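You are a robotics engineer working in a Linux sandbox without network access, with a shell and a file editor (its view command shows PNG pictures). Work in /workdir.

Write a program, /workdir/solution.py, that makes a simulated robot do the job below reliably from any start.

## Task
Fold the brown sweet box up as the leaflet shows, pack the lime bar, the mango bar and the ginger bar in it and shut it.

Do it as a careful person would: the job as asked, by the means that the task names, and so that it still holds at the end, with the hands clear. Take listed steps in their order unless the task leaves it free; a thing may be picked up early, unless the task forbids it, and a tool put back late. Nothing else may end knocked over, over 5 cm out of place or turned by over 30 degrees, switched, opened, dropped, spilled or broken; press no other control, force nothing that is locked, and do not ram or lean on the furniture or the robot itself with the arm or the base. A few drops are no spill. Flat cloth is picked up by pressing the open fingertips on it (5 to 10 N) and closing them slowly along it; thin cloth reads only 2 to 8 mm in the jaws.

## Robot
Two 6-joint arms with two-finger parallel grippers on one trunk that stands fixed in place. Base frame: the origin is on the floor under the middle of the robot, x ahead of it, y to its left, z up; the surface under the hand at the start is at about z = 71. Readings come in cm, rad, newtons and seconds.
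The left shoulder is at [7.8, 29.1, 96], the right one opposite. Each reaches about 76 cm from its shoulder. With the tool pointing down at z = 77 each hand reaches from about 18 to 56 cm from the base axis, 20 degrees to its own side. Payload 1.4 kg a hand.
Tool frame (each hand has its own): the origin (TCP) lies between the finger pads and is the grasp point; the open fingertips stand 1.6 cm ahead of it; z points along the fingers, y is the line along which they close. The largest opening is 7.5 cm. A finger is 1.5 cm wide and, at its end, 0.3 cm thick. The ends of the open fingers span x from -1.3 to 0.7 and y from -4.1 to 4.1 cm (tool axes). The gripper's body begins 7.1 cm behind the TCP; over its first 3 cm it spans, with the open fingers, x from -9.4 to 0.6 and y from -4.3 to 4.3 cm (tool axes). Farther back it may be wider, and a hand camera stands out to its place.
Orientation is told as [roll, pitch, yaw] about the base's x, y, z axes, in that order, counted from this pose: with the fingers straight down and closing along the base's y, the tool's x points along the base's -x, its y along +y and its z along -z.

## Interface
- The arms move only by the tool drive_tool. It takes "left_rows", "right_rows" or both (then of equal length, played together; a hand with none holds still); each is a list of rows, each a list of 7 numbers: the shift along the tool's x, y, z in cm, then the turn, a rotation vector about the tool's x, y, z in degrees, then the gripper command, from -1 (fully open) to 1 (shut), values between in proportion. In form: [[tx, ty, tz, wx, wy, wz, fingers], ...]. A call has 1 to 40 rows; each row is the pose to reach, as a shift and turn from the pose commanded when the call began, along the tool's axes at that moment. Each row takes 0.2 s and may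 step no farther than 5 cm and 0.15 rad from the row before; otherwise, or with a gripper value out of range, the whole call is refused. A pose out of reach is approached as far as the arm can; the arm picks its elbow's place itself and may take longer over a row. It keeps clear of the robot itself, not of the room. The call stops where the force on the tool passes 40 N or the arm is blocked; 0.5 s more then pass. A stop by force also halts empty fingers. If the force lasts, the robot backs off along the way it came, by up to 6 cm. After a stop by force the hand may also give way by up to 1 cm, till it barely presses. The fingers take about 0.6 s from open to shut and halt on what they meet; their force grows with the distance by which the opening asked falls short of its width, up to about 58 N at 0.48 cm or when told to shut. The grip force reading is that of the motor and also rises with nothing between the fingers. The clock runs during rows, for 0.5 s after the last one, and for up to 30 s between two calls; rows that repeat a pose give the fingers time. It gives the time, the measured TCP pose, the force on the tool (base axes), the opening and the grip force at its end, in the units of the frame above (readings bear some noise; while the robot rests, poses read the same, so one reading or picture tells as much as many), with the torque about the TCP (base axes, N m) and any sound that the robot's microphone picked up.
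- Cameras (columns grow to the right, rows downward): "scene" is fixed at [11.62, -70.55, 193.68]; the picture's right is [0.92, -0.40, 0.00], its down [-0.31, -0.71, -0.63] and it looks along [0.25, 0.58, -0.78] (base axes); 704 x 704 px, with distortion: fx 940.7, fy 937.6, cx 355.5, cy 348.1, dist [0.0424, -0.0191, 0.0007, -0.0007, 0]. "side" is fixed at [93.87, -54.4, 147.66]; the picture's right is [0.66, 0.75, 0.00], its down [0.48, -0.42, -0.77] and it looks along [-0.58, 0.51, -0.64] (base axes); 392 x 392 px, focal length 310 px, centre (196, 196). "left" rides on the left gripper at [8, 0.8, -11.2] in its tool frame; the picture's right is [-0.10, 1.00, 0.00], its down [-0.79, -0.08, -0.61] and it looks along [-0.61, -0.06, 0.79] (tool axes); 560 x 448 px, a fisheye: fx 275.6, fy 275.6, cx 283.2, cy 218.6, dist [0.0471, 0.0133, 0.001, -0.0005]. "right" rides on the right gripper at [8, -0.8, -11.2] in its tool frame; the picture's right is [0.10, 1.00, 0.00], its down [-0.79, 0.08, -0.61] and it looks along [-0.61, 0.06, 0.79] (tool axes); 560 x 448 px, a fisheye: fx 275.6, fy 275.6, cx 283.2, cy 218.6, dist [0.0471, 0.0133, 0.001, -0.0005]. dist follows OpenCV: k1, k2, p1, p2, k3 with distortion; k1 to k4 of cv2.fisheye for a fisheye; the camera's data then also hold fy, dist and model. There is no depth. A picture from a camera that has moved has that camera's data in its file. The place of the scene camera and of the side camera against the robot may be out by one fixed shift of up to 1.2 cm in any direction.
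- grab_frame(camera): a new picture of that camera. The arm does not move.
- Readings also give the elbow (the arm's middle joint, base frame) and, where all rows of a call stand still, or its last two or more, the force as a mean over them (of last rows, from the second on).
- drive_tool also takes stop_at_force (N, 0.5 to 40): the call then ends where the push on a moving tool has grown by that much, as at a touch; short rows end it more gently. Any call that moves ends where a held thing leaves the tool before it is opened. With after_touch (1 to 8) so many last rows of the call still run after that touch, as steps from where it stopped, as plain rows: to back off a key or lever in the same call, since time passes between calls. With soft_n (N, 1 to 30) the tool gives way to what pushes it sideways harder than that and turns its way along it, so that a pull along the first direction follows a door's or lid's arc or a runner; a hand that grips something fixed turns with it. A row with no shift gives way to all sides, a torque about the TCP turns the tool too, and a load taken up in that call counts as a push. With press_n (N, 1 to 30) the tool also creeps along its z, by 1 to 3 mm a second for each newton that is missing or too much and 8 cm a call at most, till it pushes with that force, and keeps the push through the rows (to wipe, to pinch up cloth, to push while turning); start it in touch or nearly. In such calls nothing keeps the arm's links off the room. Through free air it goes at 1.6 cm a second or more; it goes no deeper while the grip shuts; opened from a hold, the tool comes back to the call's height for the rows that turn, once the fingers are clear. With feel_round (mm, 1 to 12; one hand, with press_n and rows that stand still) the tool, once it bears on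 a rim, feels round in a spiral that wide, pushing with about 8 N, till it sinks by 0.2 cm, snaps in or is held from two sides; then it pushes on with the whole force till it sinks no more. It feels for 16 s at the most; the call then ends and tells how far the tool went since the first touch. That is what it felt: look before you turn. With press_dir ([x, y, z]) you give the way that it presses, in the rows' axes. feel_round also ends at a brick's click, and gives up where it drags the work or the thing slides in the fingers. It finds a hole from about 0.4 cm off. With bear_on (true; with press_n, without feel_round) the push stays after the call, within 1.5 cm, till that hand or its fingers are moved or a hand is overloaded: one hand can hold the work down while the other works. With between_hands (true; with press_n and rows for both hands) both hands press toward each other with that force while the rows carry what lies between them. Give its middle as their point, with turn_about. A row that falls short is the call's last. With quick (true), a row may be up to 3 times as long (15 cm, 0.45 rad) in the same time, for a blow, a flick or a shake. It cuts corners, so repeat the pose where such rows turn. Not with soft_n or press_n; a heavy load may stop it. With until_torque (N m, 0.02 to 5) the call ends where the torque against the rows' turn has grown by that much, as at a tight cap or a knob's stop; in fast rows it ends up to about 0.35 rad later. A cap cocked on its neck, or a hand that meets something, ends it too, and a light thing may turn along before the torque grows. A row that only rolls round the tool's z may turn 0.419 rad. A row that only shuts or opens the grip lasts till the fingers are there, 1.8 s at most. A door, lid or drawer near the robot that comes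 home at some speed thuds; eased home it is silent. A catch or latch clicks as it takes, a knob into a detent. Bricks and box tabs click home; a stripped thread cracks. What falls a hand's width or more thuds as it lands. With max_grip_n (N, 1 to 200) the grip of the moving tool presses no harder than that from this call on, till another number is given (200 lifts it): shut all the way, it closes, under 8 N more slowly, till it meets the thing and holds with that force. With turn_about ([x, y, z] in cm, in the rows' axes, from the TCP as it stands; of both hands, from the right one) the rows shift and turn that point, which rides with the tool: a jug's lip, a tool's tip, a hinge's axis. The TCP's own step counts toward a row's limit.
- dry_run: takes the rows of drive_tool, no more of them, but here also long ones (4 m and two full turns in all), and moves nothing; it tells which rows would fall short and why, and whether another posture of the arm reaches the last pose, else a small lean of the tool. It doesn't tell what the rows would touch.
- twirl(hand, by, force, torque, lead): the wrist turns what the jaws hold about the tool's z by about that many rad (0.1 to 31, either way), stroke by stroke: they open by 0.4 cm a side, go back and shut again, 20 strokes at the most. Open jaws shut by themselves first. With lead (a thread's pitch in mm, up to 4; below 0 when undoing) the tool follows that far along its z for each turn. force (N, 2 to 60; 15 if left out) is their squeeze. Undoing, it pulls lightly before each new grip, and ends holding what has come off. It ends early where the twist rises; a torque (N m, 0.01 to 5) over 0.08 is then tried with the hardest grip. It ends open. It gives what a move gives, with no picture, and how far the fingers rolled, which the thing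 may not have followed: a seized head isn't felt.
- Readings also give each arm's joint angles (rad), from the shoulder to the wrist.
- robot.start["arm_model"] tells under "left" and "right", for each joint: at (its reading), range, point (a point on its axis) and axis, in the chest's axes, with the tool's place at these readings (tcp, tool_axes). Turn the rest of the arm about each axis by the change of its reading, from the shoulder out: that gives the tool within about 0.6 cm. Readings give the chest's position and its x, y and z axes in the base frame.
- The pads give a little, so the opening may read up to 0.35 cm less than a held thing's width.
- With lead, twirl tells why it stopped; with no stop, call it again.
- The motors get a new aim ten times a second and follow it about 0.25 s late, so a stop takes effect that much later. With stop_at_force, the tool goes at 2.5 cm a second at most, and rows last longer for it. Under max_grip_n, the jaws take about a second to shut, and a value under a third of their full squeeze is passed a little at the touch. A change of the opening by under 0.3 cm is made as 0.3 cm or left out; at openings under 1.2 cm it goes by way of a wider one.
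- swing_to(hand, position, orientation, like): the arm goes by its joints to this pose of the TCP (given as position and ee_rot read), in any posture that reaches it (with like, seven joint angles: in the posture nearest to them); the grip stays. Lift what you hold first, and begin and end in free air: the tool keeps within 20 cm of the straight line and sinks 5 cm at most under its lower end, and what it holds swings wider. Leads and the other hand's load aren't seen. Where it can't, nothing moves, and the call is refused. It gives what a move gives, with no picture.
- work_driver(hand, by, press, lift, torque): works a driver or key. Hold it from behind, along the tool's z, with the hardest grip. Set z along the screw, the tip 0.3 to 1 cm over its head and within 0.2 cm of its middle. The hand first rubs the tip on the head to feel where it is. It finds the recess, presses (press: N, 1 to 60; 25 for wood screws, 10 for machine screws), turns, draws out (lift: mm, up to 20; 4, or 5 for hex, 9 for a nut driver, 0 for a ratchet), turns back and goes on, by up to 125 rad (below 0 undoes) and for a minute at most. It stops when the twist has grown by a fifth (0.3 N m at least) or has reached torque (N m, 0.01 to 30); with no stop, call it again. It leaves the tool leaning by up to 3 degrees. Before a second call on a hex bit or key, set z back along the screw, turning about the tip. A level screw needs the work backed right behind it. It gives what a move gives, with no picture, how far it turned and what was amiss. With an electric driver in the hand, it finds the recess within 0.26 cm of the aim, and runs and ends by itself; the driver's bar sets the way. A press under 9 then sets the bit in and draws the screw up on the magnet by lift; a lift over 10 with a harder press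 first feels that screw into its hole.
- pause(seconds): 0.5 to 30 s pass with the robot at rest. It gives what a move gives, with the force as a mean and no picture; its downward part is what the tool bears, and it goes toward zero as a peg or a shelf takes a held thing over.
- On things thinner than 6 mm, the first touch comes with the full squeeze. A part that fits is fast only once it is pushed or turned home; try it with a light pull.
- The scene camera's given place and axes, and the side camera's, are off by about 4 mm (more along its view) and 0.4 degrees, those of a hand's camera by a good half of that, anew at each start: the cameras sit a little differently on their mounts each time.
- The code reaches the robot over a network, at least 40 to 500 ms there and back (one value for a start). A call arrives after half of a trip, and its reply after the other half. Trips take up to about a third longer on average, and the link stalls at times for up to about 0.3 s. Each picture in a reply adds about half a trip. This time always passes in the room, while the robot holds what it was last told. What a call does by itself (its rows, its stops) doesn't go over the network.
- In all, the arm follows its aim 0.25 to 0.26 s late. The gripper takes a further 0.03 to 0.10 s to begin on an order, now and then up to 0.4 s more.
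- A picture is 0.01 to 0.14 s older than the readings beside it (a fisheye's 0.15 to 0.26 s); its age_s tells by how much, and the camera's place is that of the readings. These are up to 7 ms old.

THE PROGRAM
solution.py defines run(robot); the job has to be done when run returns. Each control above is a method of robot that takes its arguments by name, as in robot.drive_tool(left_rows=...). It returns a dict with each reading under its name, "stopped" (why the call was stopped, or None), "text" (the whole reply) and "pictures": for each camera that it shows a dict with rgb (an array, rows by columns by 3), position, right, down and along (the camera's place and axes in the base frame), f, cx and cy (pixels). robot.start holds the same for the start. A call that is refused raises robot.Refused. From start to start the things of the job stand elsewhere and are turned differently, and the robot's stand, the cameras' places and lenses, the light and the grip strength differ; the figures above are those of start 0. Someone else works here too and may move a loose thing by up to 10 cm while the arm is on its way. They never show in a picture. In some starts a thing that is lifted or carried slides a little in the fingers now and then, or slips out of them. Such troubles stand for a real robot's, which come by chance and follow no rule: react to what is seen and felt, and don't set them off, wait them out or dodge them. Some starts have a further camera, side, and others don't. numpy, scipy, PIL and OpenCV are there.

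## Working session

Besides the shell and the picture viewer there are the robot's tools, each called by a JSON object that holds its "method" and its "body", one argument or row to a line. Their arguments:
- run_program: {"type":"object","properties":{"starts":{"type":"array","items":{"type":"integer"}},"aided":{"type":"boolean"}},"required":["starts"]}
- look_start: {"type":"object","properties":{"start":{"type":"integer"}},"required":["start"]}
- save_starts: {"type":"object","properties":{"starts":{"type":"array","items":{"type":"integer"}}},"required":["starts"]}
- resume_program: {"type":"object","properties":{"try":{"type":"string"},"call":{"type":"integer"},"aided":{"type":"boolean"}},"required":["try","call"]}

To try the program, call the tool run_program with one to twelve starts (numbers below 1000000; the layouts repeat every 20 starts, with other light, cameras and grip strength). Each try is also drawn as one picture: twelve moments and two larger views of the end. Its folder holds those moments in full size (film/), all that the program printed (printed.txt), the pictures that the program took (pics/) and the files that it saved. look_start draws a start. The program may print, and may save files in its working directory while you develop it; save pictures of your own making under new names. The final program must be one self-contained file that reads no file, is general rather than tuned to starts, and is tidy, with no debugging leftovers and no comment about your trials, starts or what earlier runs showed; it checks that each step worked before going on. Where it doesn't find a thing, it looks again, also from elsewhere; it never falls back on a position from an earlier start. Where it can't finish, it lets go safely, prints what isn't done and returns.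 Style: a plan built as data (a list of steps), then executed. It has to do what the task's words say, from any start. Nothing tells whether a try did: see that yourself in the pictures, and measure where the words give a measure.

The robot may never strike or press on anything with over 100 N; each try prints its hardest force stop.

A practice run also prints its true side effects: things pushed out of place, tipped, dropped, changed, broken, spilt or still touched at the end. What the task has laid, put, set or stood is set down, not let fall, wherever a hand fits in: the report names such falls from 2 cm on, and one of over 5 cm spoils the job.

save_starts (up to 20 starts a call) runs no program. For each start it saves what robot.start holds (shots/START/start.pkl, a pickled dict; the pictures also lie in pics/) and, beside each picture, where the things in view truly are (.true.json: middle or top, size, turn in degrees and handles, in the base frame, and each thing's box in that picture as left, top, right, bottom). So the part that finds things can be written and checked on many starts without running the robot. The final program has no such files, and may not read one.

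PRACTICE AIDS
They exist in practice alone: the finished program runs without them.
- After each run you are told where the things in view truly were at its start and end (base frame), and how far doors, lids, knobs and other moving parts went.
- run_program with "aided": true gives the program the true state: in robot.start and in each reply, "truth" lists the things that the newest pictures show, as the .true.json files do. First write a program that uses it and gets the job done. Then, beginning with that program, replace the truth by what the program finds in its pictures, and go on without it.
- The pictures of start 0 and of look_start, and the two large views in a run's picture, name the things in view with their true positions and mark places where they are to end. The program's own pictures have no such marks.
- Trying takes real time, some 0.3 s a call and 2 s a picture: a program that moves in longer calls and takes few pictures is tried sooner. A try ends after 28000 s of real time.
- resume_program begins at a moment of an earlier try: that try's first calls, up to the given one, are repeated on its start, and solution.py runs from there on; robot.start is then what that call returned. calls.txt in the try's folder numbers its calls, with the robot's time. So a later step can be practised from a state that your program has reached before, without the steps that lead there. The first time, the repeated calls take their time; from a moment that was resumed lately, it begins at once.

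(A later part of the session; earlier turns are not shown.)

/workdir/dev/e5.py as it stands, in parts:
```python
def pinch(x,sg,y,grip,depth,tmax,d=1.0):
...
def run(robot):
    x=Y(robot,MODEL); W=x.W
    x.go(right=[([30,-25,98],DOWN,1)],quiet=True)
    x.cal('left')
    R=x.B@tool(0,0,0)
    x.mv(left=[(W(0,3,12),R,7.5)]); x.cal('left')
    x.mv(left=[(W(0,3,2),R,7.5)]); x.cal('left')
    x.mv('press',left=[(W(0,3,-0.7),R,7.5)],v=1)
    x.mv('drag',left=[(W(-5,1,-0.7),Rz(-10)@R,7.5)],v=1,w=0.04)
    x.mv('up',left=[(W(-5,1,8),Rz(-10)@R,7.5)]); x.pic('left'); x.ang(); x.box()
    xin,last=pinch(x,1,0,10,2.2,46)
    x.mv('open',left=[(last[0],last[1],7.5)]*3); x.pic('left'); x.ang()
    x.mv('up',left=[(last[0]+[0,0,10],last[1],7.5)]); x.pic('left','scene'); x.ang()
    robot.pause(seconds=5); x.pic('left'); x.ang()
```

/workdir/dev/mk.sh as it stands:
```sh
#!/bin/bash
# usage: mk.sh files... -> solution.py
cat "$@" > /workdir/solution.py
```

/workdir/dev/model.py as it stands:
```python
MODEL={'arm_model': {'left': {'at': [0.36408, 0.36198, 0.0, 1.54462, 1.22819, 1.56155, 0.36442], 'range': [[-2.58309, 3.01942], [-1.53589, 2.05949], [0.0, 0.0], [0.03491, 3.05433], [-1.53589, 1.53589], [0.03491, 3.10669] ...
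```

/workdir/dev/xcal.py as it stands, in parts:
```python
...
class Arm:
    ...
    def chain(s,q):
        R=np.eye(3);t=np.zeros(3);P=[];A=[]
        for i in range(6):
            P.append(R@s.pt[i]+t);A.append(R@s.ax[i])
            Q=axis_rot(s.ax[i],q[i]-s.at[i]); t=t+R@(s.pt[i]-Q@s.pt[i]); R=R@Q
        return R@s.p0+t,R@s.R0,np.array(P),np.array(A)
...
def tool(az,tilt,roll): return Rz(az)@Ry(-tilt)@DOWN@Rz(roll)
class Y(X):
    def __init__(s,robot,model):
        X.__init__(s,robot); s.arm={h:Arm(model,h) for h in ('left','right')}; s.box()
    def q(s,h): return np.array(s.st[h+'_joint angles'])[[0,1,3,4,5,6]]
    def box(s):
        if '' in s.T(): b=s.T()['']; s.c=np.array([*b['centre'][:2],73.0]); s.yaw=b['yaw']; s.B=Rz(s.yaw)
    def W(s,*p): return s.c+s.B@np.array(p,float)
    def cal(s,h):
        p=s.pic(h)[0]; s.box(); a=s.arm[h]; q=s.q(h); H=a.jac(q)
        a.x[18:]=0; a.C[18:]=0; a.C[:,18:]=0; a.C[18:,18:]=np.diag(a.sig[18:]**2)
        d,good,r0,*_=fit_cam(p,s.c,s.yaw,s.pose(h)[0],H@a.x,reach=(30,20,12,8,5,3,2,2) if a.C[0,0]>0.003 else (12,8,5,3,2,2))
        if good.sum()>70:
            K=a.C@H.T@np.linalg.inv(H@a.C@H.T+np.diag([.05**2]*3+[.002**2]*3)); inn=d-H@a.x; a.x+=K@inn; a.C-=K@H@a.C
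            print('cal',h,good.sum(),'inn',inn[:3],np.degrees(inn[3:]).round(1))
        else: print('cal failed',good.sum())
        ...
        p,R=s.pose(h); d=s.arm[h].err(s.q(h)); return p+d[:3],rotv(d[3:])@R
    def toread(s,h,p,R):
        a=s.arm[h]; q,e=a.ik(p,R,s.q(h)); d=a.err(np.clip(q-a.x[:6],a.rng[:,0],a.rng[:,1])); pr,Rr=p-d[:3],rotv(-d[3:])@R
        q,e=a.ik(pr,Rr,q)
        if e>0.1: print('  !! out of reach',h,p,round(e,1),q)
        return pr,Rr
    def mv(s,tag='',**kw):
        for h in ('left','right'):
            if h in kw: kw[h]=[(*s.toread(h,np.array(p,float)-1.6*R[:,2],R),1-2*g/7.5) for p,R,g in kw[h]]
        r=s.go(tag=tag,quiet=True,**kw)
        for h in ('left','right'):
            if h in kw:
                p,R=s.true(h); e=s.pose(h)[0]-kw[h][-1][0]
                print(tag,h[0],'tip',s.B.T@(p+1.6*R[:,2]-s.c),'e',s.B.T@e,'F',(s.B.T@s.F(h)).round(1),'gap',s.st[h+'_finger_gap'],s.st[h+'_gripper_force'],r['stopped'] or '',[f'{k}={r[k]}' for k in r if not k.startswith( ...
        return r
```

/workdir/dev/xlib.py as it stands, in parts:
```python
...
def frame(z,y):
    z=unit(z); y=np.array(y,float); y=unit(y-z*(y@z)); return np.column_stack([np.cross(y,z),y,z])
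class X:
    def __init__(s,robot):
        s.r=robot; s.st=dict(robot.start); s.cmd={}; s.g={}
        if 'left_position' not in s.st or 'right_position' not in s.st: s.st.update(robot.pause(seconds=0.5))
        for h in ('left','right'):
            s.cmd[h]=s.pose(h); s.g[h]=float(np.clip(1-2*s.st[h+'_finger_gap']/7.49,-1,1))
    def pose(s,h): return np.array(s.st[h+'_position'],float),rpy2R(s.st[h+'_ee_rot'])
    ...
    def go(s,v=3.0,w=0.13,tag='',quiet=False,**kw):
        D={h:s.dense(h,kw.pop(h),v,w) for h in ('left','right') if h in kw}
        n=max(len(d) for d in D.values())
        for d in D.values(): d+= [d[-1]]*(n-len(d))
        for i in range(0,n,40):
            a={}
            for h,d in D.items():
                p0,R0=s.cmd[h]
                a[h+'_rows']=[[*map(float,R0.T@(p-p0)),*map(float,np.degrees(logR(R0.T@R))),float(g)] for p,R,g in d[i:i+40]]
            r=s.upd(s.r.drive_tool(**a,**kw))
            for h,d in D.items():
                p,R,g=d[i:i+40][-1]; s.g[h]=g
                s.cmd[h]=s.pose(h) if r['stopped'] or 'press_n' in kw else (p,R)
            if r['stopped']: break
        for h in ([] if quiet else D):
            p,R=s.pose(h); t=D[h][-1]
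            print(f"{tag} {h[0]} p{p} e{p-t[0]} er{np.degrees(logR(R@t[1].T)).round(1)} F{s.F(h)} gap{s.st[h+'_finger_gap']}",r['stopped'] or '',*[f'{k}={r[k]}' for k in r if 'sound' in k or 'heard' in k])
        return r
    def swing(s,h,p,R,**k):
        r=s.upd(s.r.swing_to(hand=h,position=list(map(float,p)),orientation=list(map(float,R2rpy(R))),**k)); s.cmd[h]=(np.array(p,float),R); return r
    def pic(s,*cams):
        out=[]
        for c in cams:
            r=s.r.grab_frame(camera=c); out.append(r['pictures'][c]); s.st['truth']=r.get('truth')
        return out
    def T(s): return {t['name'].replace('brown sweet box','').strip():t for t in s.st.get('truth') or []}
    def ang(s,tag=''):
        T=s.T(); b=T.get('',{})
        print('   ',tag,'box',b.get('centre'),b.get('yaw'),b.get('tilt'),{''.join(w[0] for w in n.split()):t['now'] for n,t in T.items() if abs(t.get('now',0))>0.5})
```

{"method": "run_program", "body": {
  "starts": [1],
  "aided": true
}}

```text
start 1: the program ran to its end; ended at 29 s after 25 calls; force stops 1, the hardest at 40 N; side effects: none; picture: runs/008_start1/film.png
truly, at the start (base frame, cm): brown sweet box middle [48.5, 18.4, 73.1], turned -6.0 degrees; lime bar middle [40.9, -11.4, 74.7], turned -91.0 degrees; brown sweet box inside top [48.5, 18.5, 73.3], turned -6.0 degrees; mango bar middle [48.9, -11.4, 74.7], turned -91.0 degrees; ginger bar middle [56.9, -11.5, 74.7], turned -91.0 degrees; brown sweet box left side middle [38.0, 19.6, 73.1], turned to -0.0 degrees (shut 90.0, open 0.0); brown sweet box left front ear middle [36.9, 9.9, 73.1], turned to -0.0 degrees (shut 90.0, open 0.0); brown sweet box left back ear middle [39.1, 29.0, 73.1], turned to 0.0 degrees (shut 90.0, open 0.0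); sweets board middle [48.9, -11.4, 73.4], turned -91.0 degrees; brown sweet box front wall middle [47.4, 8.9, 73.1], turned to -0.0 degrees (shut 90.0, open 0.0); brown sweet box wall top middle [47.1, 6.2, 73.1], turned to -0.0 degrees (shut 90.0, open 0.0); brown sweet box back wall middle [49.5, 27.8, 73.1], turned to -0.0 degrees (shut 90.0, open 0.0); brown sweet box inner wall middle [46.8, 3.6, 73.1], turned to 0.0 degrees (shut 90.0, open 0.0); brown sweet box left lid wing middle [41.2, 38.2, 73.1], turned to 0.0 degrees (shut 90.0, open 0.0); brown sweet box right side middle [58.9, 17.2, 73.1], turned to -0.0 degrees (shut 90.0, open 0.0); brown sweet box lid middle [50.6, 36.8, 73.1], turned to 0.0 degrees (shut 90.0, open 0.0)
truly, at the end (base frame, cm): brown sweet box middle [46.4, 17.8, 73.1], turned -9.0 degrees; lime bar middle [40.9, -11.4, 74.7], turned -91.0 degrees; brown sweet box inside top [46.5, 18.0, 73.3], turned -9.0 degrees; mango bar middle [48.9, -11.4, 74.7], turned -91.0 degrees; ginger bar middle [56.9, -11.5, 74.7], turned -91.0 degrees; brown sweet box right side middle [56.8, 16.3, 73.2], turned to 0.0 degrees (shut 90.0, open 0.0); brown sweet box right back ear middle [58.2, 25.6, 73.2], turned to 0.0 degrees (shut 90.0, open 0.0); brown sweet box right front ear middle [55.4, 6.6, 73.2], turned to 0.0 degrees (shut 90.0, open 0.0); brown sweet box back wall middle [47.9, 27.3, 73.1], turned to -0.0 degrees (shut 90.0, open 0.0); brown sweet box front wall middle [45.0, 8.4, 73.2], turned to 0.0 degrees (shut 90.0, open 0.0); brown sweet box wall top middle [44.6, 5.8, 73.2], turned to 0.0 degrees (shut 90.0, open 0.0); brown sweet box inner wall middle [44.2, 3.1, 73.2], turned to 0.0 degrees (shut 90.0, open 0.0); brown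 sweet box right lid wing middle [58.6, 35.0, 73.2], turned to 0.0 degrees (shut 90.0, open 0.0); brown sweet box left side middle [36.0, 19.4, 73.2], turned to 0.0 degrees (shut 90.0, open 0.0); brown sweet box lid middle [49.2, 36.2, 73.2], turned to 0.0 degrees (shut 90.0, open 0.0); brown sweet box left back ear middle [37.5, 28.8, 73.2], turned to 0.0 degrees (shut 90.0, open 0.0)
truly, parts that move: brown sweet box left side turns from 90 (shut) to 0 (open) degrees: -0 at the start, -0 to -0 on the way, 0 at the end; brown sweet box left front ear turns from 90 (shut) to 0 (open) degrees: -0 at the start, -0 to -0 on the way, 0 at the end; brown sweet box left back ear turns from 90 (shut) to 0 (open) degrees: 0 at the start, 0 to 0 on the way, 0 at the end; brown sweet box front wall turns from 90 (shut) to 0 (open) degrees: -0 at the start, -0 to -0 on the way, 0 at the end; brown sweet box wall top turns from 90 (shut) to 0 (open) degrees: -0 at the start, -0 to -0 on the way, 0 at the end; brown sweet box back wall turns from 90 (shut) to 0 (open) degrees: -0 at the start, -0 to -0 on the way, -0 at the end; brown sweet box inner wall turns from 90 (shut) to 0 (open) degrees: 0 at the start, 0 to 0 on the way, 0 at the end; brown sweet box left lid wing turns from 90 (shut) to 0 (open) degrees: 0 at the start, 0 to 0 on the way, 0 at the end
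05 -0.08  0.09] F [-4.4  0.   1.3] gap 7.5 0.1  
cal left 154 inn [ 0.22 -0.05  0.3 ] [-0.1  0.5 -0.1]
press l tip [-0.08  2.98  0.21] e [-0.1  -0.    0.89] F [-1.8  0.4  4.4] gap 7.5 0.1  
drag l tip [-3.01  0.99  0.3 ] e [ 1.89 -0.01  1.06] F [6.6 0.4 2.8] gap 7.5 0.1  
up l tip [-5.3   1.17  7.73] e [-0.28  0.18 -0.29] F [ 0.1 -0.2 -0.8] gap 7.5 0.1  
     box [46.7, 17.8, 73.2] -8.0 0 {}
  !! out of reach left [56.68 16.4  79.6 ] 0.7 [ 0.36  1.48  0.12  1.5   1.58 -1.39]
  !! out of reach left [56.68 16.4  76.1 ] 0.2 [ 0.36  1.49  0.24  1.38  1.58 -1.39]
 l tip [11.12 -0.3   6.44] e [ 0.91 -0.25  5.01] F [-5.3  1.5  0. ] gap 7.5 0.0  ["left hand out of reach, approached as far as the arm can=row 12 (row 12: the arm can't take that pose from this posture; short by 1.4 cm and 0.122 rad)"]
cal failed 28
  !! out of reach left [56.68 16.4  74.9 ] 0.3 [ 0.36  1.51  0.24  1.36  1.58 -1.4 ]
  !! out of reach left [56.68 16.4  72.4 ] 0.3 [ 0.36  1.55  0.24  1.31  1.58 -1.4 ]
down l tip [9.38 0.1  1.54] e [-0.81  0.17  3.68] F [-18.6   4.4   1. ] gap 7.18 0.0  
  !! out of reach left [56.68 16.4  72.4 ] 0.3 [ 0.36  1.55  0.24  1.31  1.58 -1.4 ]
  !! out of reach left [56.68 16.4  72.4 ] 0.3 [ 0.36  1.55  0.24  1.31  1.58 -1.4 ]
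  !! out of reach left [56.68 16.4  72.4 ] 0.3 [ 0.36  1.55  0.24  1.31  1.58 -1.4 ]
  !! out of reach left [56.68 16.4  72.4 ] 0.3 [ 0.36  1.55  0.24  1.31  1.58 -1.4 ]
  !! out of reach left [56.68 16.4  72.4 ] 0.3 [ 0.36  1.55  0.24  1.31  1.58 -1.4 ]
shut l tip [8.13 0.53 0.03] e [-1.99  0.6   2.1 ] F [ 8.4 -2.7 -3.5] gap 6.91 0.0 stopped in row 1 (left hand): the force on the tool passed its limit at 40 N (the readings are from after the stop); the commanded pose is now the measured one ['stops so far=1, the hardest at 40 N', 'stopped in row 1 (left hand)=the force on the tool passed its limit at 40 N (the readings are from after the stop); the commanded pose is now the measured one']
     box [46.6, 17.8, 73.2] -8.0 0 {}
turn l tip [ 9.94 -0.28  1.42] e [ 1.22 -0.27  1.42] F [ 2.5  0.1 -2.6] gap 1.7 0.2  ['stops so far=1, the hardest at 40 N']
     box [46.6, 17.8, 73.2] -8.0 0 {}
open l tip [10.86 -0.3   3.21] e [ 1.96 -0.28  3.17] F [1.2 0.5 2.1] gap 7.48 0.0  ['stops so far=1, the hardest at 40 N']
     box [46.6, 17.8, 73.1] -9.0 0 {}
up l tip [ 8.77  0.22 10.47] e [0.13 0.22 0.51] F [ 1.4 -0.8 -2.4] gap 7.5 0.1  ['stops so far=1, the hardest at 40 N']
     box [46.4, 17.8, 73.1] -9.0 0 {}
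     box [46.4, 17.8, 73.1] -9.0 0 {}
```

```bash
cd /workdir
python3 - <<'EOF'
s=open('/workdir/dev/e5.py').read()
a=s.index("    x.mv(left=[(W(0,3,2)"); b=s.index("    xin,last=")
s=s[:a]+s[b:].replace("pinch(x,1,0,10","pinch(x,1,3,10")
open('/workdir/dev/e5.py','w').write(s)
s=open('/workdir/dev/xcal.py').read()
s=s.replace("and 'allow' not in k]","and 'allow' not in k and 'stop' not in k]")
open('/workdir/dev/xcal.py','w').write(s)
EOF
dev/mk.sh dev/xlib.py dev/vis0.py dev/xcal.py dev/model.py dev/e5.py
```

```text
(no output)
```

{"method": "run_program", "body": {
  "starts": [16],
  "aided": true
}}

```text
start 16: the program ran to its end; ended at 29 s after 19 calls; force stops 0; side effects: none; picture: runs/009_start16/film.png
truly, at the start (base frame, cm): brown sweet box middle [46.3, 16.4, 73.1], turned 31.0 degrees; lime bar middle [45.4, -12.5, 74.7], turned -88.0 degrees; brown sweet box inside top [46.2, 16.6, 73.3], turned 31.0 degrees; mango bar middle [53.4, -12.3, 74.7], turned -88.0 degrees; ginger bar middle [61.4, -12.0, 74.7], turned -88.0 degrees; brown sweet box left back ear middle [32.4, 19.2, 73.1], turned to 0.0 degrees (shut 90.0, open 0.0); brown sweet box left side middle [37.2, 11.1, 73.1], turned to 0.0 degrees (shut 90.0, open 0.0); brown sweet box back wall middle [41.4, 24.6, 73.1], turned to -0.0 degrees (shut 90.0, open 0.0); brown sweet box left lid wing middle [28.6, 27.8, 73.1], turned to 0.0 degrees (shut 90.0, open 0.0); wooden tray middle [28.0, -41.5, 74.1], turned 0.0 degrees; brown sweet box left front ear middle [42.2, 2.7, 73.1], turned to -0.0 degrees (shut 90.0, open 0.0); brown sweet box lid middle [36.9, 32.4, 73.1], turned to -0.0 degrees (shut 90.0, open 0.0); brown sweet box front wall middle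 [51.1, 8.2, 73.1], turned to -0.0 degrees (shut 90.0, open 0.0); brown sweet box wall top middle [52.5, 5.9, 73.1], turned to -0.0 degrees (shut 90.0, open 0.0); brown sweet box right back ear middle [50.5, 29.9, 73.1], turned to 0.0 degrees (shut 90.0, open 0.0); brown sweet box right side middle [55.3, 21.8, 73.1], turned to -0.0 degrees (shut 90.0, open 0.0)
truly, at the end (base frame, cm): brown sweet box middle [45.8, 15.5, 73.2], turned 29.0 degrees; lime bar middle [45.4, -12.5, 74.7], turned -88.0 degrees; brown sweet box inside top [45.7, 15.6, 73.3], turned 29.0 degrees; mango bar middle [53.4, -12.3, 74.7], turned -88.0 degrees; ginger bar middle [61.4, -12.0, 74.7], turned -88.0 degrees; brown sweet box right side middle [55.0, 20.7, 73.2], turned to 0.0 degrees (shut 90.0, open 0.0); brown sweet box right back ear middle [50.3, 28.9, 73.2], turned to 0.1 degrees (shut 90.0, open 0.0); brown sweet box back wall middle [41.1, 23.8, 73.1], turned to -0.0 degrees (shut 90.0, open 0.0); brown sweet box right front ear middle [59.7, 12.2, 73.2], turned to 0.0 degrees (shut 90.0, open 0.0); brown sweet box right lid wing middle [44.8, 36.5, 73.2], turned to 0.0 degrees (shut 90.0, open 0.0); brown sweet box front wall middle [50.5, 7.2, 73.1], turned to -0.0 degrees (shut 90.0, open 0.0); brown sweet box wall top middle [51.8, 4.8, 73.1], turned to 0.0 degrees (shut 90.0, open 0.0); brown sweet box lid middle [36.7, 31.6, 73.1], turned to 0.0 degrees (shut 90.0, open 0.0); brown sweet box inner wall middle [53.1, 2.5, 73.2], turned to 0.0 degrees (shut 90.0, open 0.0); brown sweet box left side middle [36.6, 10.3, 73.2], turned to 0.0 degrees (shut 90.0, open 0.0); brown sweet box left back ear middle [32.0, 18.6, 73.2], turned to 0.0 degrees (shut 90.0, open 0.0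)
truly, parts that move: brown sweet box left back ear turns from 90 (shut) to 0 (open) degrees: 0 at the start, 0 to 0 on the way, 0 at the end; brown sweet box left side turns from 90 (shut) to 0 (open) degrees: 0 at the start, 0 to 0 on the way, 0 at the end; brown sweet box back wall turns from 90 (shut) to 0 (open) degrees: -0 at the start, -0 to -0 on the way, -0 at the end; brown sweet box left lid wing turns from 90 (shut) to 0 (open) degrees: 0 at the start, 0 to 0 on the way, 0 at the end; brown sweet box left front ear turns from 90 (shut) to 0 (open) degrees: -0 at the start, -0 to -0 on the way, -0 at the end; brown sweet box lid turns from 90 (shut) to 0 (open) degrees: -0 at the start, -0 to -0 on the way, 0 at the end; brown sweet box front wall turns from 90 (shut) to 0 (open) degrees: -0 at the start, -0 to -0 on the way, -0 at the end; brown sweet box wall top turns from 90 (shut) to 0 (open) degrees: -0 at the start, -0 to -0 on the way, 0 at the end
cal left 301 inn [ 0.03 -0.65 -0.53] [-1.6 -3.8  2.5]
 l tip [ 0.01  3.03 12.03] e [-0.    0.04  0.03] F [ 4.6 -3.5 -0.4] gap 7.5 0.0  
cal left 253 inn [-0.4   0.51 -0.6 ] [-0.1  0.6 -0.3]
 l tip [10.02  2.98  1.63] e [-0.03  0.03  0.12] F [-2.9  2.   0.7] gap 7.5 0.1  
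cal left 172 inn [-1.01  0.   -0.12] [ 0.1 -1.1  0.1]
down l tip [10.22  2.91 -0.39] e [0.06 0.02 1.84] F [-3.5  1.6  5.7] gap 7.2 0.8  
shut l tip [10.94  2.6  -0.28] e [ 0.72 -0.27  1.94] F [0.5 0.7 5.5] gap 0.0 7.7  
     box [45.5, 15.9, 73.2] 30.0 0 {}
turn l tip [11.11  2.91  0.27] e [ 1.09 -0.26  2.56] F [-0.3  0.5  6.1] gap 0.0 8.6  
     box [46.5, 16.0, 73.2] 29.0 0 {}
open l tip [13.14  2.88  3.27] e [ 3.07 -0.43  5.45] F [0.7 2.7 9.5] gap 7.42 0.0  
     box [46.5, 15.9, 73.2] 29.0 0 {}
up l tip [10.1   2.98  7.84] e [ 0.08 -0.03  0.11] F [ 0.3 -0.1 -0.3] gap 7.5 0.2  
     box [45.8, 15.5, 73.2] 29.0 0 {}
     box [45.8, 15.5, 73.2] 29.0 0 {}
```

```bash
cd /workdir; python3 dev/sheet.py 009 left,scene -i 4:10 -n 3 -s 400
```

```text
6
```

View /workdir/v/a.png

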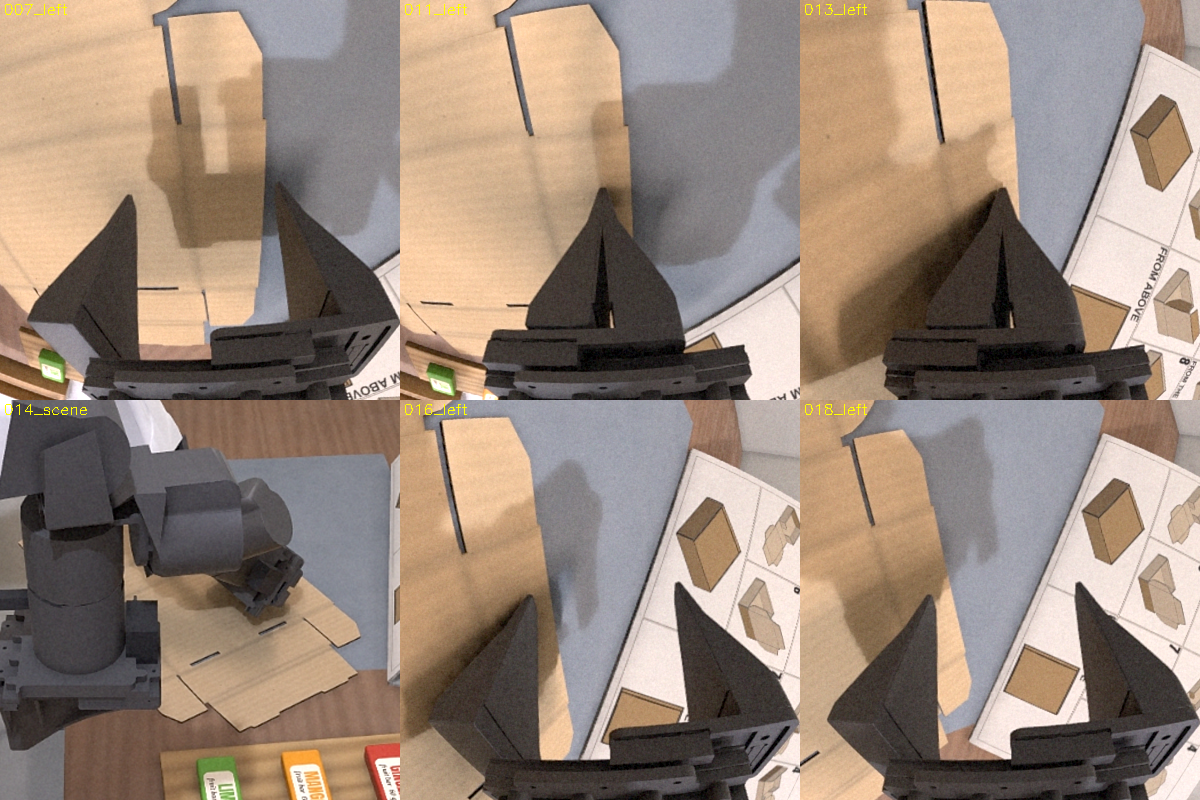

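```bash
cd /workdir
cat > dev/e6.py <<'EOF'
def run(robot):
    x=Y(robot,MODEL); W=x.W; B=x.B
    x.cal('left')
    x.mv(left=[(W(-3,3,12),B@tool(0,0,0),7.5)]); x.cal('left')
    Rl=B@tool(0,12,-90 if (B@tool(0,12,-90))[1,0]>0 else 90); yy=B@[np.cos(0.21),0,np.sin(0.21)]
    y=3
    L=lambda a,z:(W(a,y,z)+yy*3.75,Rl,7.5)
    x.mv(left=[L(-14.2,8)]); x.cal('left')
    x.mv(right=[([40,0,92],tool(45,20,0),0)]); x.cal('right')
    Rr=tool(45,42,0)
    x.mv(right=[(W(4,-5.5,7),Rr,0)]); x.cal('right')
    x.mv(right=[(W(4,-5.5,2),Rr,0)],left=[L(-14.2,1.5)]); x.cal('right'); x.cal('left')
    x.mv('hold',right=[(W(4,-5.5,-3.5),Rr,0)],left=[L(-14.2,-0.6)],v=1); x.pic('right','left'); x.ang()
    x.mv('in',left=[L(-12.9,-0.5),L(-11.3,-0.4)],v=0.5); x.pic('left'); x.ang()
    arc=lambda a,r=3.2:L(-8.15-r*np.cos(np.radians(a)),r*np.sin(np.radians(a)))
    x.mv('arc',left=[arc(a) for a in range(0,41,8)]); x.pic('left'); x.ang('40')
    x.mv('arc',left=[arc(a) for a in (50,60)]); x.pic('left','scene'); x.ang('60')
    x.mv('back',left=[L(-14.2,2.5),L(-14.2,0.3)]); x.pic('left'); x.ang('free')
    x.mv('arc',left=[L(-12,0.5)]+[arc(a) for a in range(30,91,10)]); x.pic('left','scene'); x.ang('90')
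    x.mv('back',left=[L(-14.2,2.5)]); x.pic('left'); x.ang('free')
    x.mv('arc',left=[L(-12,1.5)]+[arc(a) for a in range(60,121,10)]); x.pic('left','scene'); x.ang('120')
    x.mv('back',left=[arc(90),L(-13,2.5)]); x.pic('left'); x.ang('free')
    x.mv('arc',left=[arc(a) for a in range(80,151,10)]); x.pic('left','scene'); x.ang('150')
    x.mv('back',left=[arc(120),arc(90),L(-13,2.5)]); x.pic('left','scene'); x.ang('free')
    robot.pause(seconds=15); x.pic('left','scene'); x.ang('later')
EOF
dev/mk.sh dev/xlib.py dev/vis0.py dev/xcal.py dev/model.py dev/e6.py
```

```text
(no output)
```

{"method": "run_program", "body": {
  "starts": [1],
  "aided": true
}}

```text
start 1: the program ran to its end; ended at 49 s after 43 calls; force stops 0; side effects: sweets is still touched; picture: runs/010_start1/film.png
truly, at the start (base frame, cm): brown sweet box middle [48.5, 18.4, 73.1], turned -6.0 degrees; lime bar middle [40.9, -11.4, 74.7], turned -91.0 degrees; brown sweet box inside top [48.5, 18.5, 73.3], turned -6.0 degrees; mango bar middle [48.9, -11.4, 74.7], turned -91.0 degrees; ginger bar middle [56.9, -11.5, 74.7], turned -91.0 degrees; brown sweet box left side middle [38.0, 19.6, 73.1], turned to -0.0 degrees (shut 90.0, open 0.0); brown sweet box left front ear middle [36.9, 9.9, 73.1], turned to -0.0 degrees (shut 90.0, open 0.0); brown sweet box left back ear middle [39.1, 29.0, 73.1], turned to 0.0 degrees (shut 90.0, open 0.0); sweets board middle [48.9, -11.4, 73.4], turned -91.0 degrees; brown sweet box front wall middle [47.4, 8.9, 73.1], turned to -0.0 degrees (shut 90.0, open 0.0); brown sweet box wall top middle [47.1, 6.2, 73.1], turned to -0.0 degrees (shut 90.0, open 0.0); brown sweet box back wall middle [49.5, 27.8, 73.1],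 turned to -0.0 degrees (shut 90.0, open 0.0); brown sweet box inner wall middle [46.8, 3.6, 73.1], turned to 0.0 degrees (shut 90.0, open 0.0); brown sweet box left lid wing middle [41.2, 38.2, 73.1], turned to 0.0 degrees (shut 90.0, open 0.0); brown sweet box right side middle [58.9, 17.2, 73.1], turned to -0.0 degrees (shut 90.0, open 0.0); brown sweet box lid middle [50.6, 36.8, 73.1], turned to 0.0 degrees (shut 90.0, open 0.0)
truly, at the end (base frame, cm): brown sweet box middle [49.0, 18.8, 73.1], turned -5.0 degrees; lime bar middle [40.9, -11.4, 74.7], turned -91.0 degrees; brown sweet box inside top [49.0, 19.0, 73.3], turned -5.0 degrees; mango bar middle [48.9, -11.4, 74.7], turned -91.0 degrees; ginger bar middle [56.9, -11.5, 74.7], turned -91.0 degrees; brown sweet box front wall middle [48.1, 9.3, 73.1], turned to 0.0 degrees (shut 90.0, open 0.0); brown sweet box right side middle [59.5, 17.8, 73.2], turned to 0.0 degrees (shut 90.0, open 0.0); brown sweet box right front ear middle [58.6, 8.1, 73.2], turned to 0.0 degrees (shut 90.0, open 0.0); brown sweet box left side middle [38.6, 19.8, 73.2], turned to 0.0 degrees (shut 90.0, open 0.0); brown sweet box wall top middle [47.9, 6.7, 73.2], turned to -0.0 degrees (shut 90.0, open 0.0); brown sweet box left back ear middle [39.5, 29.2, 73.2], turned to 0.0 degrees (shut 90.0, open 0.0); brown sweet box inner wall middle [47.6, 4.0, 73.2], turned to -0.0 degrees (shut 90.0, open 0.0); brown sweet box left front ear middle [37.7, 10.1, 73.2], turned to 0.0 degrees (shut 90.0, open 0.0); brown sweet box back wall middle [49.9, 28.3, 73.1], turned to -0.0 degrees (shut 90.0, open 0.0); brown sweet box right back ear middle [60.4, 27.3, 73.2], turned to 0.0 degrees (shut 90.0, open 0.0); brown sweet box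 left lid wing middle [41.4, 38.5, 73.2], turned to 0.0 degrees (shut 90.0, open 0.0)
truly, parts that move: brown sweet box left side turns from 90 (shut) to 0 (open) degrees: -0 at the start, -0 to -0 on the way, 0 at the end; brown sweet box left front ear turns from 90 (shut) to 0 (open) degrees: -0 at the start, -0 to -0 on the way, 0 at the end; brown sweet box left back ear turns from 90 (shut) to 0 (open) degrees: 0 at the start, 0 to 0 on the way, 0 at the end; brown sweet box front wall turns from 90 (shut) to 0 (open) degrees: -0 at the start, -0 to -0 on the way, 0 at the end; brown sweet box wall top turns from 90 (shut) to 0 (open) degrees: -0 at the start, -0 to -0 on the way, -0 at the end; brown sweet box back wall turns from 90 (shut) to 0 (open) degrees: -0 at the start, -0 to -0 on the way, -0 at the end; brown sweet box inner wall turns from 90 (shut) to 0 (open) degrees: 0 at the start, 0 to 0 on the way, -0 at the end; brown sweet box left lid wing turns from 90 (shut) to 0 (open) degrees: 0 at the start, 0 to 0 on the way, 0 at the end
0.5  0.  -0.1]
 r tip [ -6.61 -19.33  19.17] e [-0.09 -0.14  0.17] F [-3.8 -5.4 -1. ] gap 0.0 43.4  
cal right 240 inn [ 0.6  -1.22 -0.99] [-2.5  3.7  1.1]
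 r tip [ 4.06 -5.65  7.21] e [ 0.02 -0.2   0.19] F [-2.8 -2.5  1.2] gap 0.0 43.6  
cal right 247 inn [-0.    0.49  0.59] [0.5 0.7 0.7]
 l tip [-10.35   2.9    2.52] e [ 0.19 -0.09  0.21] F [-0.1 -0.3  1.7] gap 7.5 0.1  
 r tip [ 3.8  -5.43  2.5 ] e [-0.2   0.05  0.48] F [-1.6 -2.4  1.5] gap 0.0 43.0  
cal right 231 inn [-0.02  0.34  0.21] [0.1 0.3 0.7]
cal left 174 inn [0.16 0.31 0.34] [-0.3  0.  -0. ]
hold l tip [-10.39   2.94   0.66] e [ 0.14 -0.06  0.46] F [-1.7 -0.9  4.4] gap 7.5 0.1  
hold r tip [ 5.75 -3.18  0.53] e [1.52 2.12 4.03] F [-2.1 -1.2  4.6] gap 0.0 43.7  
     box [49.0, 18.8, 73.1] -5.0 0 {}
in l tip [-10.24   3.22   0.24] e [-2.4   0.28 -0.28] F [-6.  -0.8  6.6] gap 7.5 0.5  
     box [49.0, 18.8, 73.1] -5.0 0 {}
arc l tip [-7.14  2.77  2.57] e [-0.18 -0.21 -0.27] F [-0.3 -0.1 -0.8] gap 7.5 0.0  
    40 box [49.0, 18.8, 73.1] -5.0 0 {}
arc l tip [-6.35  2.86  3.41] e [-0.24 -0.11 -0.15] F [-0.5  0.8  0. ] gap 7.5 0.0  
    60 box [49.0, 18.8, 73.1] -5.0 0 {}
back l tip [-10.44   2.93   1.28] e [ 0.1  -0.07  0.2 ] F [0.1 0.1 0.9] gap 7.5 0.0  
    free box [49.0, 18.8, 73.1] -5.0 0 {}
arc l tip [-5.14  2.97  4.01] e [-0.66  0.    0.02] F [-0.7 -0.7  0.2] gap 7.5 0.1  ['left hand out of reach, approached as far as the arm can=row 8 (row 8: the arm would meet the other arm; short by 0.6 cm and 0.0 rad)']
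    90 box [49.0, 18.8, 73.1] -5.0 0 {}
back l tip [-11.26   2.99   3.26] e [-0.7   0.01 -0.05] F [ 2.2 -1.3 -1.4] gap 7.5 0.1  
    free box [49.0, 18.8, 73.1] -5.0 0 {}
arc l tip [-5.18  2.97  3.96] e [-2.33  0.07  0.35] F [-0.9  0.1  0.4] gap 7.5 0.0  ['left hand out of reach, approached as far as the arm can=row 6 (row 6: the arm would meet the other arm; short by 0.6 cm and 0.0 rad)']
    120 box [49.0, 18.8, 73.1] -5.0 0 {}
back l tip [-11.59   3.04   3.58] e [-2.23  0.13  0.22] F [ 1.2 -0.2 -1.6] gap 7.5 0.1  
    free box [49.0, 18.8, 73.1] -5.0 0 {}
arc l tip [-5.2   2.9   4.05] e [-3.56  0.05  1.55] F [-2.8  0.3  0.9] gap 7.5 0.0  ['left hand out of reach, approached as far as the arm can=row 7 (row 7: the arm would meet the other arm; short by 0.6 cm and 0.0 rad)']
    150 box [49.0, 18.8, 73.1] -5.0 0 {}
back l tip [-13.07   3.01   4.75] e [-3.72  0.15  1.27] F [ 1.5 -0.5 -0.2] gap 7.5 0.1  
    free box [49.0, 18.8, 73.1] -5.0 0 {}
    later box [49.0, 18.8, 73.1] -5.0 0 {}
```

```bash
cd /workdir
python3 - <<'EOF'
s=open('/workdir/dev/xlib.py').read()
s=s.replace("s.r=robot;","s.r=robot; s.log=[];")
s=s.replace("                p,R,g=d[i:i+40][-1]; s.g[h]=g\n","""                p,R,g=d[i:i+40][-1]; s.g[h]=g
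                s.log.append((h,tag,p,R,{k:v for k,v in r.items() if k.startswith(h)},r['stopped']))
                if any(k.startswith(h+' hand out') for k in r): s.cmd[h]=s.pose(h); continue
""")
s=s.replace("    def swing(","""    def dump(s):
        import pickle; pickle.dump(s.log,open('log.pkl','wb'))
    def swing(""")
open('/workdir/dev/xlib.py','w').write(s)
s=open('/workdir/dev/xcal.py').read()
s=s.replace("    def toread(s,h,p,R):","    def toread(s,h,p,R,F=None):")
s=s.replace("        return pr,Rr\n","""        if F is not None:
            pp,RR,P,A=a.chain(q); J=np.vstack([np.cross(A,pp+1.6*RR[:,2]-P).T,A.T]); pr,Rr=a.chain(q+0.01*(J[:3].T@(s.B@np.array(F,float)))/KP)[:2]
        return pr,Rr
""")
s=s.replace("R),1-2*g/7.5) for p,R,g in kw[h]]","R,*F),1-2*g/7.5) for p,R,g,*F in kw[h]]")
s=s.replace("class Y(X):","KP=np.array([80,80,80,10,10,10.])\nclass Y(X):")
open('/workdir/dev/xcal.py','w').write(s)
EOF
cat > dev/e7.py <<'EOF'
def run(robot):
    x=Y(robot,MODEL); W=x.W
    x.cal('left'); R=x.B@tool(0,0,0)
    x.mv(left=[(W(-2,3,12),R,0)]); x.cal('left')
    x.mv(left=[(W(0,0,1.5),R,0)]); x.cal('left')
    x.mv('press',left=[(W(0,0,0.3),R,0,(0,0,-6))],v=1)
    x.mv('drag',left=[(W(-5.5,-2,0.3),R,0,(-3,-1,-6))],v=1)
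    x.mv('relax',left=[(W(-5.5,-2,0.3),R,0,(0,0,-3))],v=1)
    x.mv('up',left=[(W(-5.5,-2,8),R,0)]); x.cal('left'); x.ang(); B=x.B
    t=np.radians(45); Rl=B@frame([np.sin(t),0,-np.cos(t)],[np.cos(t),0,np.sin(t)]); y=2
    L=lambda a,z:(W(a,y,z),Rl,0)
    x.mv(left=[L(-15,8)]); x.cal('left')
    x.mv(right=[([38,0,92],tool(45,20,0),0)]); x.cal('right')
    Rr=tool(45,35,0)
    x.mv(right=[(W(3,-5,7),Rr,0)]); x.cal('right')
    x.mv(right=[(W(3,-5,1.5),Rr,0)],left=[L(-15,1)]); x.cal('right'); x.cal('left')
    x.mv('hold',right=[(W(3,-5,0.3),Rr,0,(0,0,-6))],left=[L(-15,-1.7)],v=1); x.pic('right','left'); x.ang()
    x.mv('in',left=[L(-12.2,-1.4)],v=0.5); x.pic('left'); x.ang()
    arc=lambda a,r=3.9:L(-8.15-r*np.cos(np.radians(a)),r*np.sin(np.radians(a)))
    for a0,a1 in ((0,30),(10,60),(30,90),(50,120),(70,150),(90,170)):
        x.mv('arc',left=[arc(a) for a in range(a0,a1+1,10)]+[arc(a1)]*2); x.pic('left'); x.ang(str(a1))
        x.mv('back',left=[arc(a) for a in range(a1,a0-21,-10)]); x.pic('left'); x.ang('free')
    x.pic('scene')
    robot.pause(seconds=15); x.pic('left'); x.ang('later'); x.dump()
EOF
dev/mk.sh dev/xlib.py dev/vis0.py dev/xcal.py dev/model.py dev/e7.py
```

```text
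(no output)
```

{"method": "run_program", "body": {
  "starts": [1],
  "aided": true
}}

```text
start 1: the program ran to its end; ended at 69 s after 51 calls; force stops 0; side effects: none; picture: runs/011_start1/film.png
truly, at the start (base frame, cm): brown sweet box middle [48.5, 18.4, 73.1], turned -6.0 degrees; lime bar middle [40.9, -11.4, 74.7], turned -91.0 degrees; brown sweet box inside top [48.5, 18.5, 73.3], turned -6.0 degrees; mango bar middle [48.9, -11.4, 74.7], turned -91.0 degrees; ginger bar middle [56.9, -11.5, 74.7], turned -91.0 degrees; brown sweet box left side middle [38.0, 19.6, 73.1], turned to -0.0 degrees (shut 90.0, open 0.0); brown sweet box left front ear middle [36.9, 9.9, 73.1], turned to -0.0 degrees (shut 90.0, open 0.0); brown sweet box left back ear middle [39.1, 29.0, 73.1], turned to 0.0 degrees (shut 90.0, open 0.0); sweets board middle [48.9, -11.4, 73.4], turned -91.0 degrees; brown sweet box front wall middle [47.4, 8.9, 73.1], turned to -0.0 degrees (shut 90.0, open 0.0); brown sweet box wall top middle [47.1, 6.2, 73.1], turned to -0.0 degrees (shut 90.0, open 0.0); brown sweet box back wall middle [49.5, 27.8, 73.1], turned to -0.0 degrees (shut 90.0, open 0.0); brown sweet box inner wall middle [46.8, 3.6, 73.1], turned to 0.0 degrees (shut 90.0, open 0.0); brown sweet box left lid wing middle [41.2, 38.2, 73.1], turned to 0.0 degrees (shut 90.0, open 0.0); brown sweet box right side middle [58.9, 17.2, 73.1], turned to -0.0 degrees (shut 90.0, open 0.0); brown sweet box lid middle [50.6, 36.8, 73.1], turned to 0.0 degrees (shut 90.0, open 0.0)
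truly, at the end (base frame, cm): brown sweet box middle [44.5, 17.5, 73.2], turned -9.0 degrees; lime bar middle [40.9, -11.4, 74.7], turned -91.0 degrees; brown sweet box inside top [44.5, 17.7, 73.3], turned -9.0 degrees; mango bar middle [48.9, -11.4, 74.7], turned -91.0 degrees; ginger bar middle [56.9, -11.5, 74.7], turned -91.0 degrees; brown sweet box front wall middle [42.9, 8.1, 73.2], turned to 0.0 degrees (shut 90.0, open 0.0); brown sweet box left side middle [34.1, 19.2, 73.2], turned to 0.0 degrees (shut 90.0, open 0.0); brown sweet box wall top middle [42.5, 5.5, 73.2], turned to 0.0 degrees (shut 90.0, open 0.0); brown sweet box left back ear middle [35.6, 28.6, 73.2], turned to 0.0 degrees (shut 90.0, open 0.0); brown sweet box inner wall middle [42.1, 2.9, 73.2], turned to 0.0 degrees (shut 90.0, open 0.0); brown sweet box right front ear middle [53.3, 6.2, 73.2], turned to 0.0 degrees (shut 90.0, open 0.0); brown sweet box right side middle [54.9, 15.8, 73.2], turned to 0.0 degrees (shut 90.0, open 0.0); brown sweet box back wall middle [46.0, 26.9, 73.2], turned to 0.0 degrees (shut 90.0, open 0.0); brown sweet box left front ear middle [32.5, 9.6, 73.2], turned to 0.0 degrees (shut 90.0, open 0.0); brown sweet box left lid wing middle [38.1, 37.6, 73.2], turned to 0.0 degrees (shut 90.0, open 0.0); brown sweet box right back ear middle [56.4, 25.2, 73.2], turned to 0.0 degrees (shut 90.0, open 0.0)
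truly, parts that move: brown sweet box left side turns from 90 (shut) to 0 (open) degrees: -0 at the start, -0 to -0 on the way, 0 at the end; brown sweet box left front ear turns from 90 (shut) to 0 (open) degrees: -0 at the start, -0 to -0 on the way, 0 at the end; brown sweet box left back ear turns from 90 (shut) to 0 (open) degrees: 0 at the start, 0 to 0 on the way, 0 at the end; brown sweet box front wall turns from 90 (shut) to 0 (open) degrees: -0 at the start, -0 to -0 on the way, 0 at the end; brown sweet box wall top turns from 90 (shut) to 0 (open) degrees: -0 at the start, -0 to -0 on the way, 0 at the end; brown sweet box back wall turns from 90 (shut) to 0 (open) degrees: -0 at the start, -0 to -0 on the way, 0 at the end; brown sweet box inner wall turns from 90 (shut) to 0 (open) degrees: 0 at the start, 0 to 0 on the way, 0 at the end; brown sweet box left lid wing turns from 90 (shut) to 0 (open) degrees: 0 at the start, 0 to 0 on the way, 0 at the end
54 2.8  4.88] F [-0.3  0.4  0.7] gap 0.0 38.4  ["left hand out of reach, approached as far as the arm can=row 1 (row 1: the arm would meet the robot's body; short by 1.0 cm and 0.0 rad)"]
     box [44.5, 17.5, 73.2] -9.0 0 {}
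in l tip [-14.86   1.18   2.98] e [-3.22 -0.52  3.85] F [-0.7  0.5  0.1] gap 0.0 43.7  ["left hand out of reach, approached as far as the arm can=row 2 (row 2: the arm would meet the robot's body; short by 0.8 cm and 0.0 rad)"]
     box [44.5, 17.5, 73.2] -9.0 0 {}
arc l tip [-12.58   1.48   1.48] e [-0.95 -0.65 -0.46] F [-1.5  0.1  1.7] gap 0.0 43.7  ["left hand out of reach, approached as far as the arm can=row 2 (row 2: the arm would meet the robot's body; short by 1.6 cm and 0.0 rad)"]
    30 box [44.5, 17.5, 73.2] -9.0 0 {}
back l tip [-12.43   2.39   0.08] e [-0.72  0.48  1.29] F [-0.   0.3  1.6] gap 0.0 43.8  ["left hand out of reach, approached as far as the arm can=row 4 (row 4: the arm would meet the robot's body; short by 0.4 cm and 0.0 rad)"]
    free box [44.5, 17.5, 73.2] -9.0 0 {}
arc l tip [-10.33   2.01   3.19] e [-0.13  0.   -0.17] F [-0.5 -1.1  0.7] gap 0.0 43.9  
    60 box [44.5, 17.5, 73.2] -9.0 0 {}
back l tip [-12.21   2.     0.22] e [-0.31  0.09  0.83] F [0.2 0.3 1.3] gap 0.0 43.5  ["left hand out of reach, approached as far as the arm can=row 7 (row 7: the arm would meet the robot's body; short by 0.3 cm and 0.0 rad)"]
    free box [44.5, 17.5, 73.2] -9.0 0 {}
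arc l tip [-8.27  1.93  3.91] e [-0.05 -0.08 -0.01] F [-0.3 -1.  -0.9] gap 0.0 43.1  
    90 box [44.5, 17.5, 73.2] -9.0 0 {}
back l tip [-11.89   1.96   0.76] e [ 0.1  -0.05  0.07] F [ 0.4 -0.1  3.2] gap 0.0 43.9  
    free box [44.5, 17.5, 73.2] -9.0 0 {}
arc l tip [-6.07  1.91  3.58] e [ 0.17 -0.08  0.19] F [-0.9 -0.1  1.5] gap 0.0 43.5  
    120 box [44.5, 17.5, 73.2] -9.0 0 {}
back l tip [-11.49   1.94   1.99] e [ 0.05 -0.06  0.02] F [ 0.5 -0.1  1.9] gap 0.0 44.0  
    free box [44.5, 17.5, 73.2] -9.0 0 {}
arc l tip [-4.83  1.97  2.02] e [ 0.01 -0.03  0.07] F [-1.2 -0.5 -2.2] gap 0.0 43.4  
    150 box [44.5, 17.5, 73.2] -9.0 0 {}
back l tip [-10.58   1.98   2.95] e [ 0.11 -0.04 -0.06] F [0.1 0.4 0.1] gap 0.0 43.6  
    free box [44.5, 17.5, 73.2] -9.0 0 {}
arc l tip [-4.39  1.9   0.76] e [-0.02 -0.1   0.05] F [-0.7 -0.1  0.3] gap 0.0 43.6  
    170 box [44.5, 17.5, 73.2] -9.0 0 {}
back l tip [-9.37  1.95  3.8 ] e [ 0.14 -0.06  0.1 ] F [1.6 0.8 3.2] gap 0.0 43.8  
    free box [44.5, 17.5, 73.2] -9.0 0 {}
    later box [44.5, 17.5, 73.2] -9.0 0 {}
```

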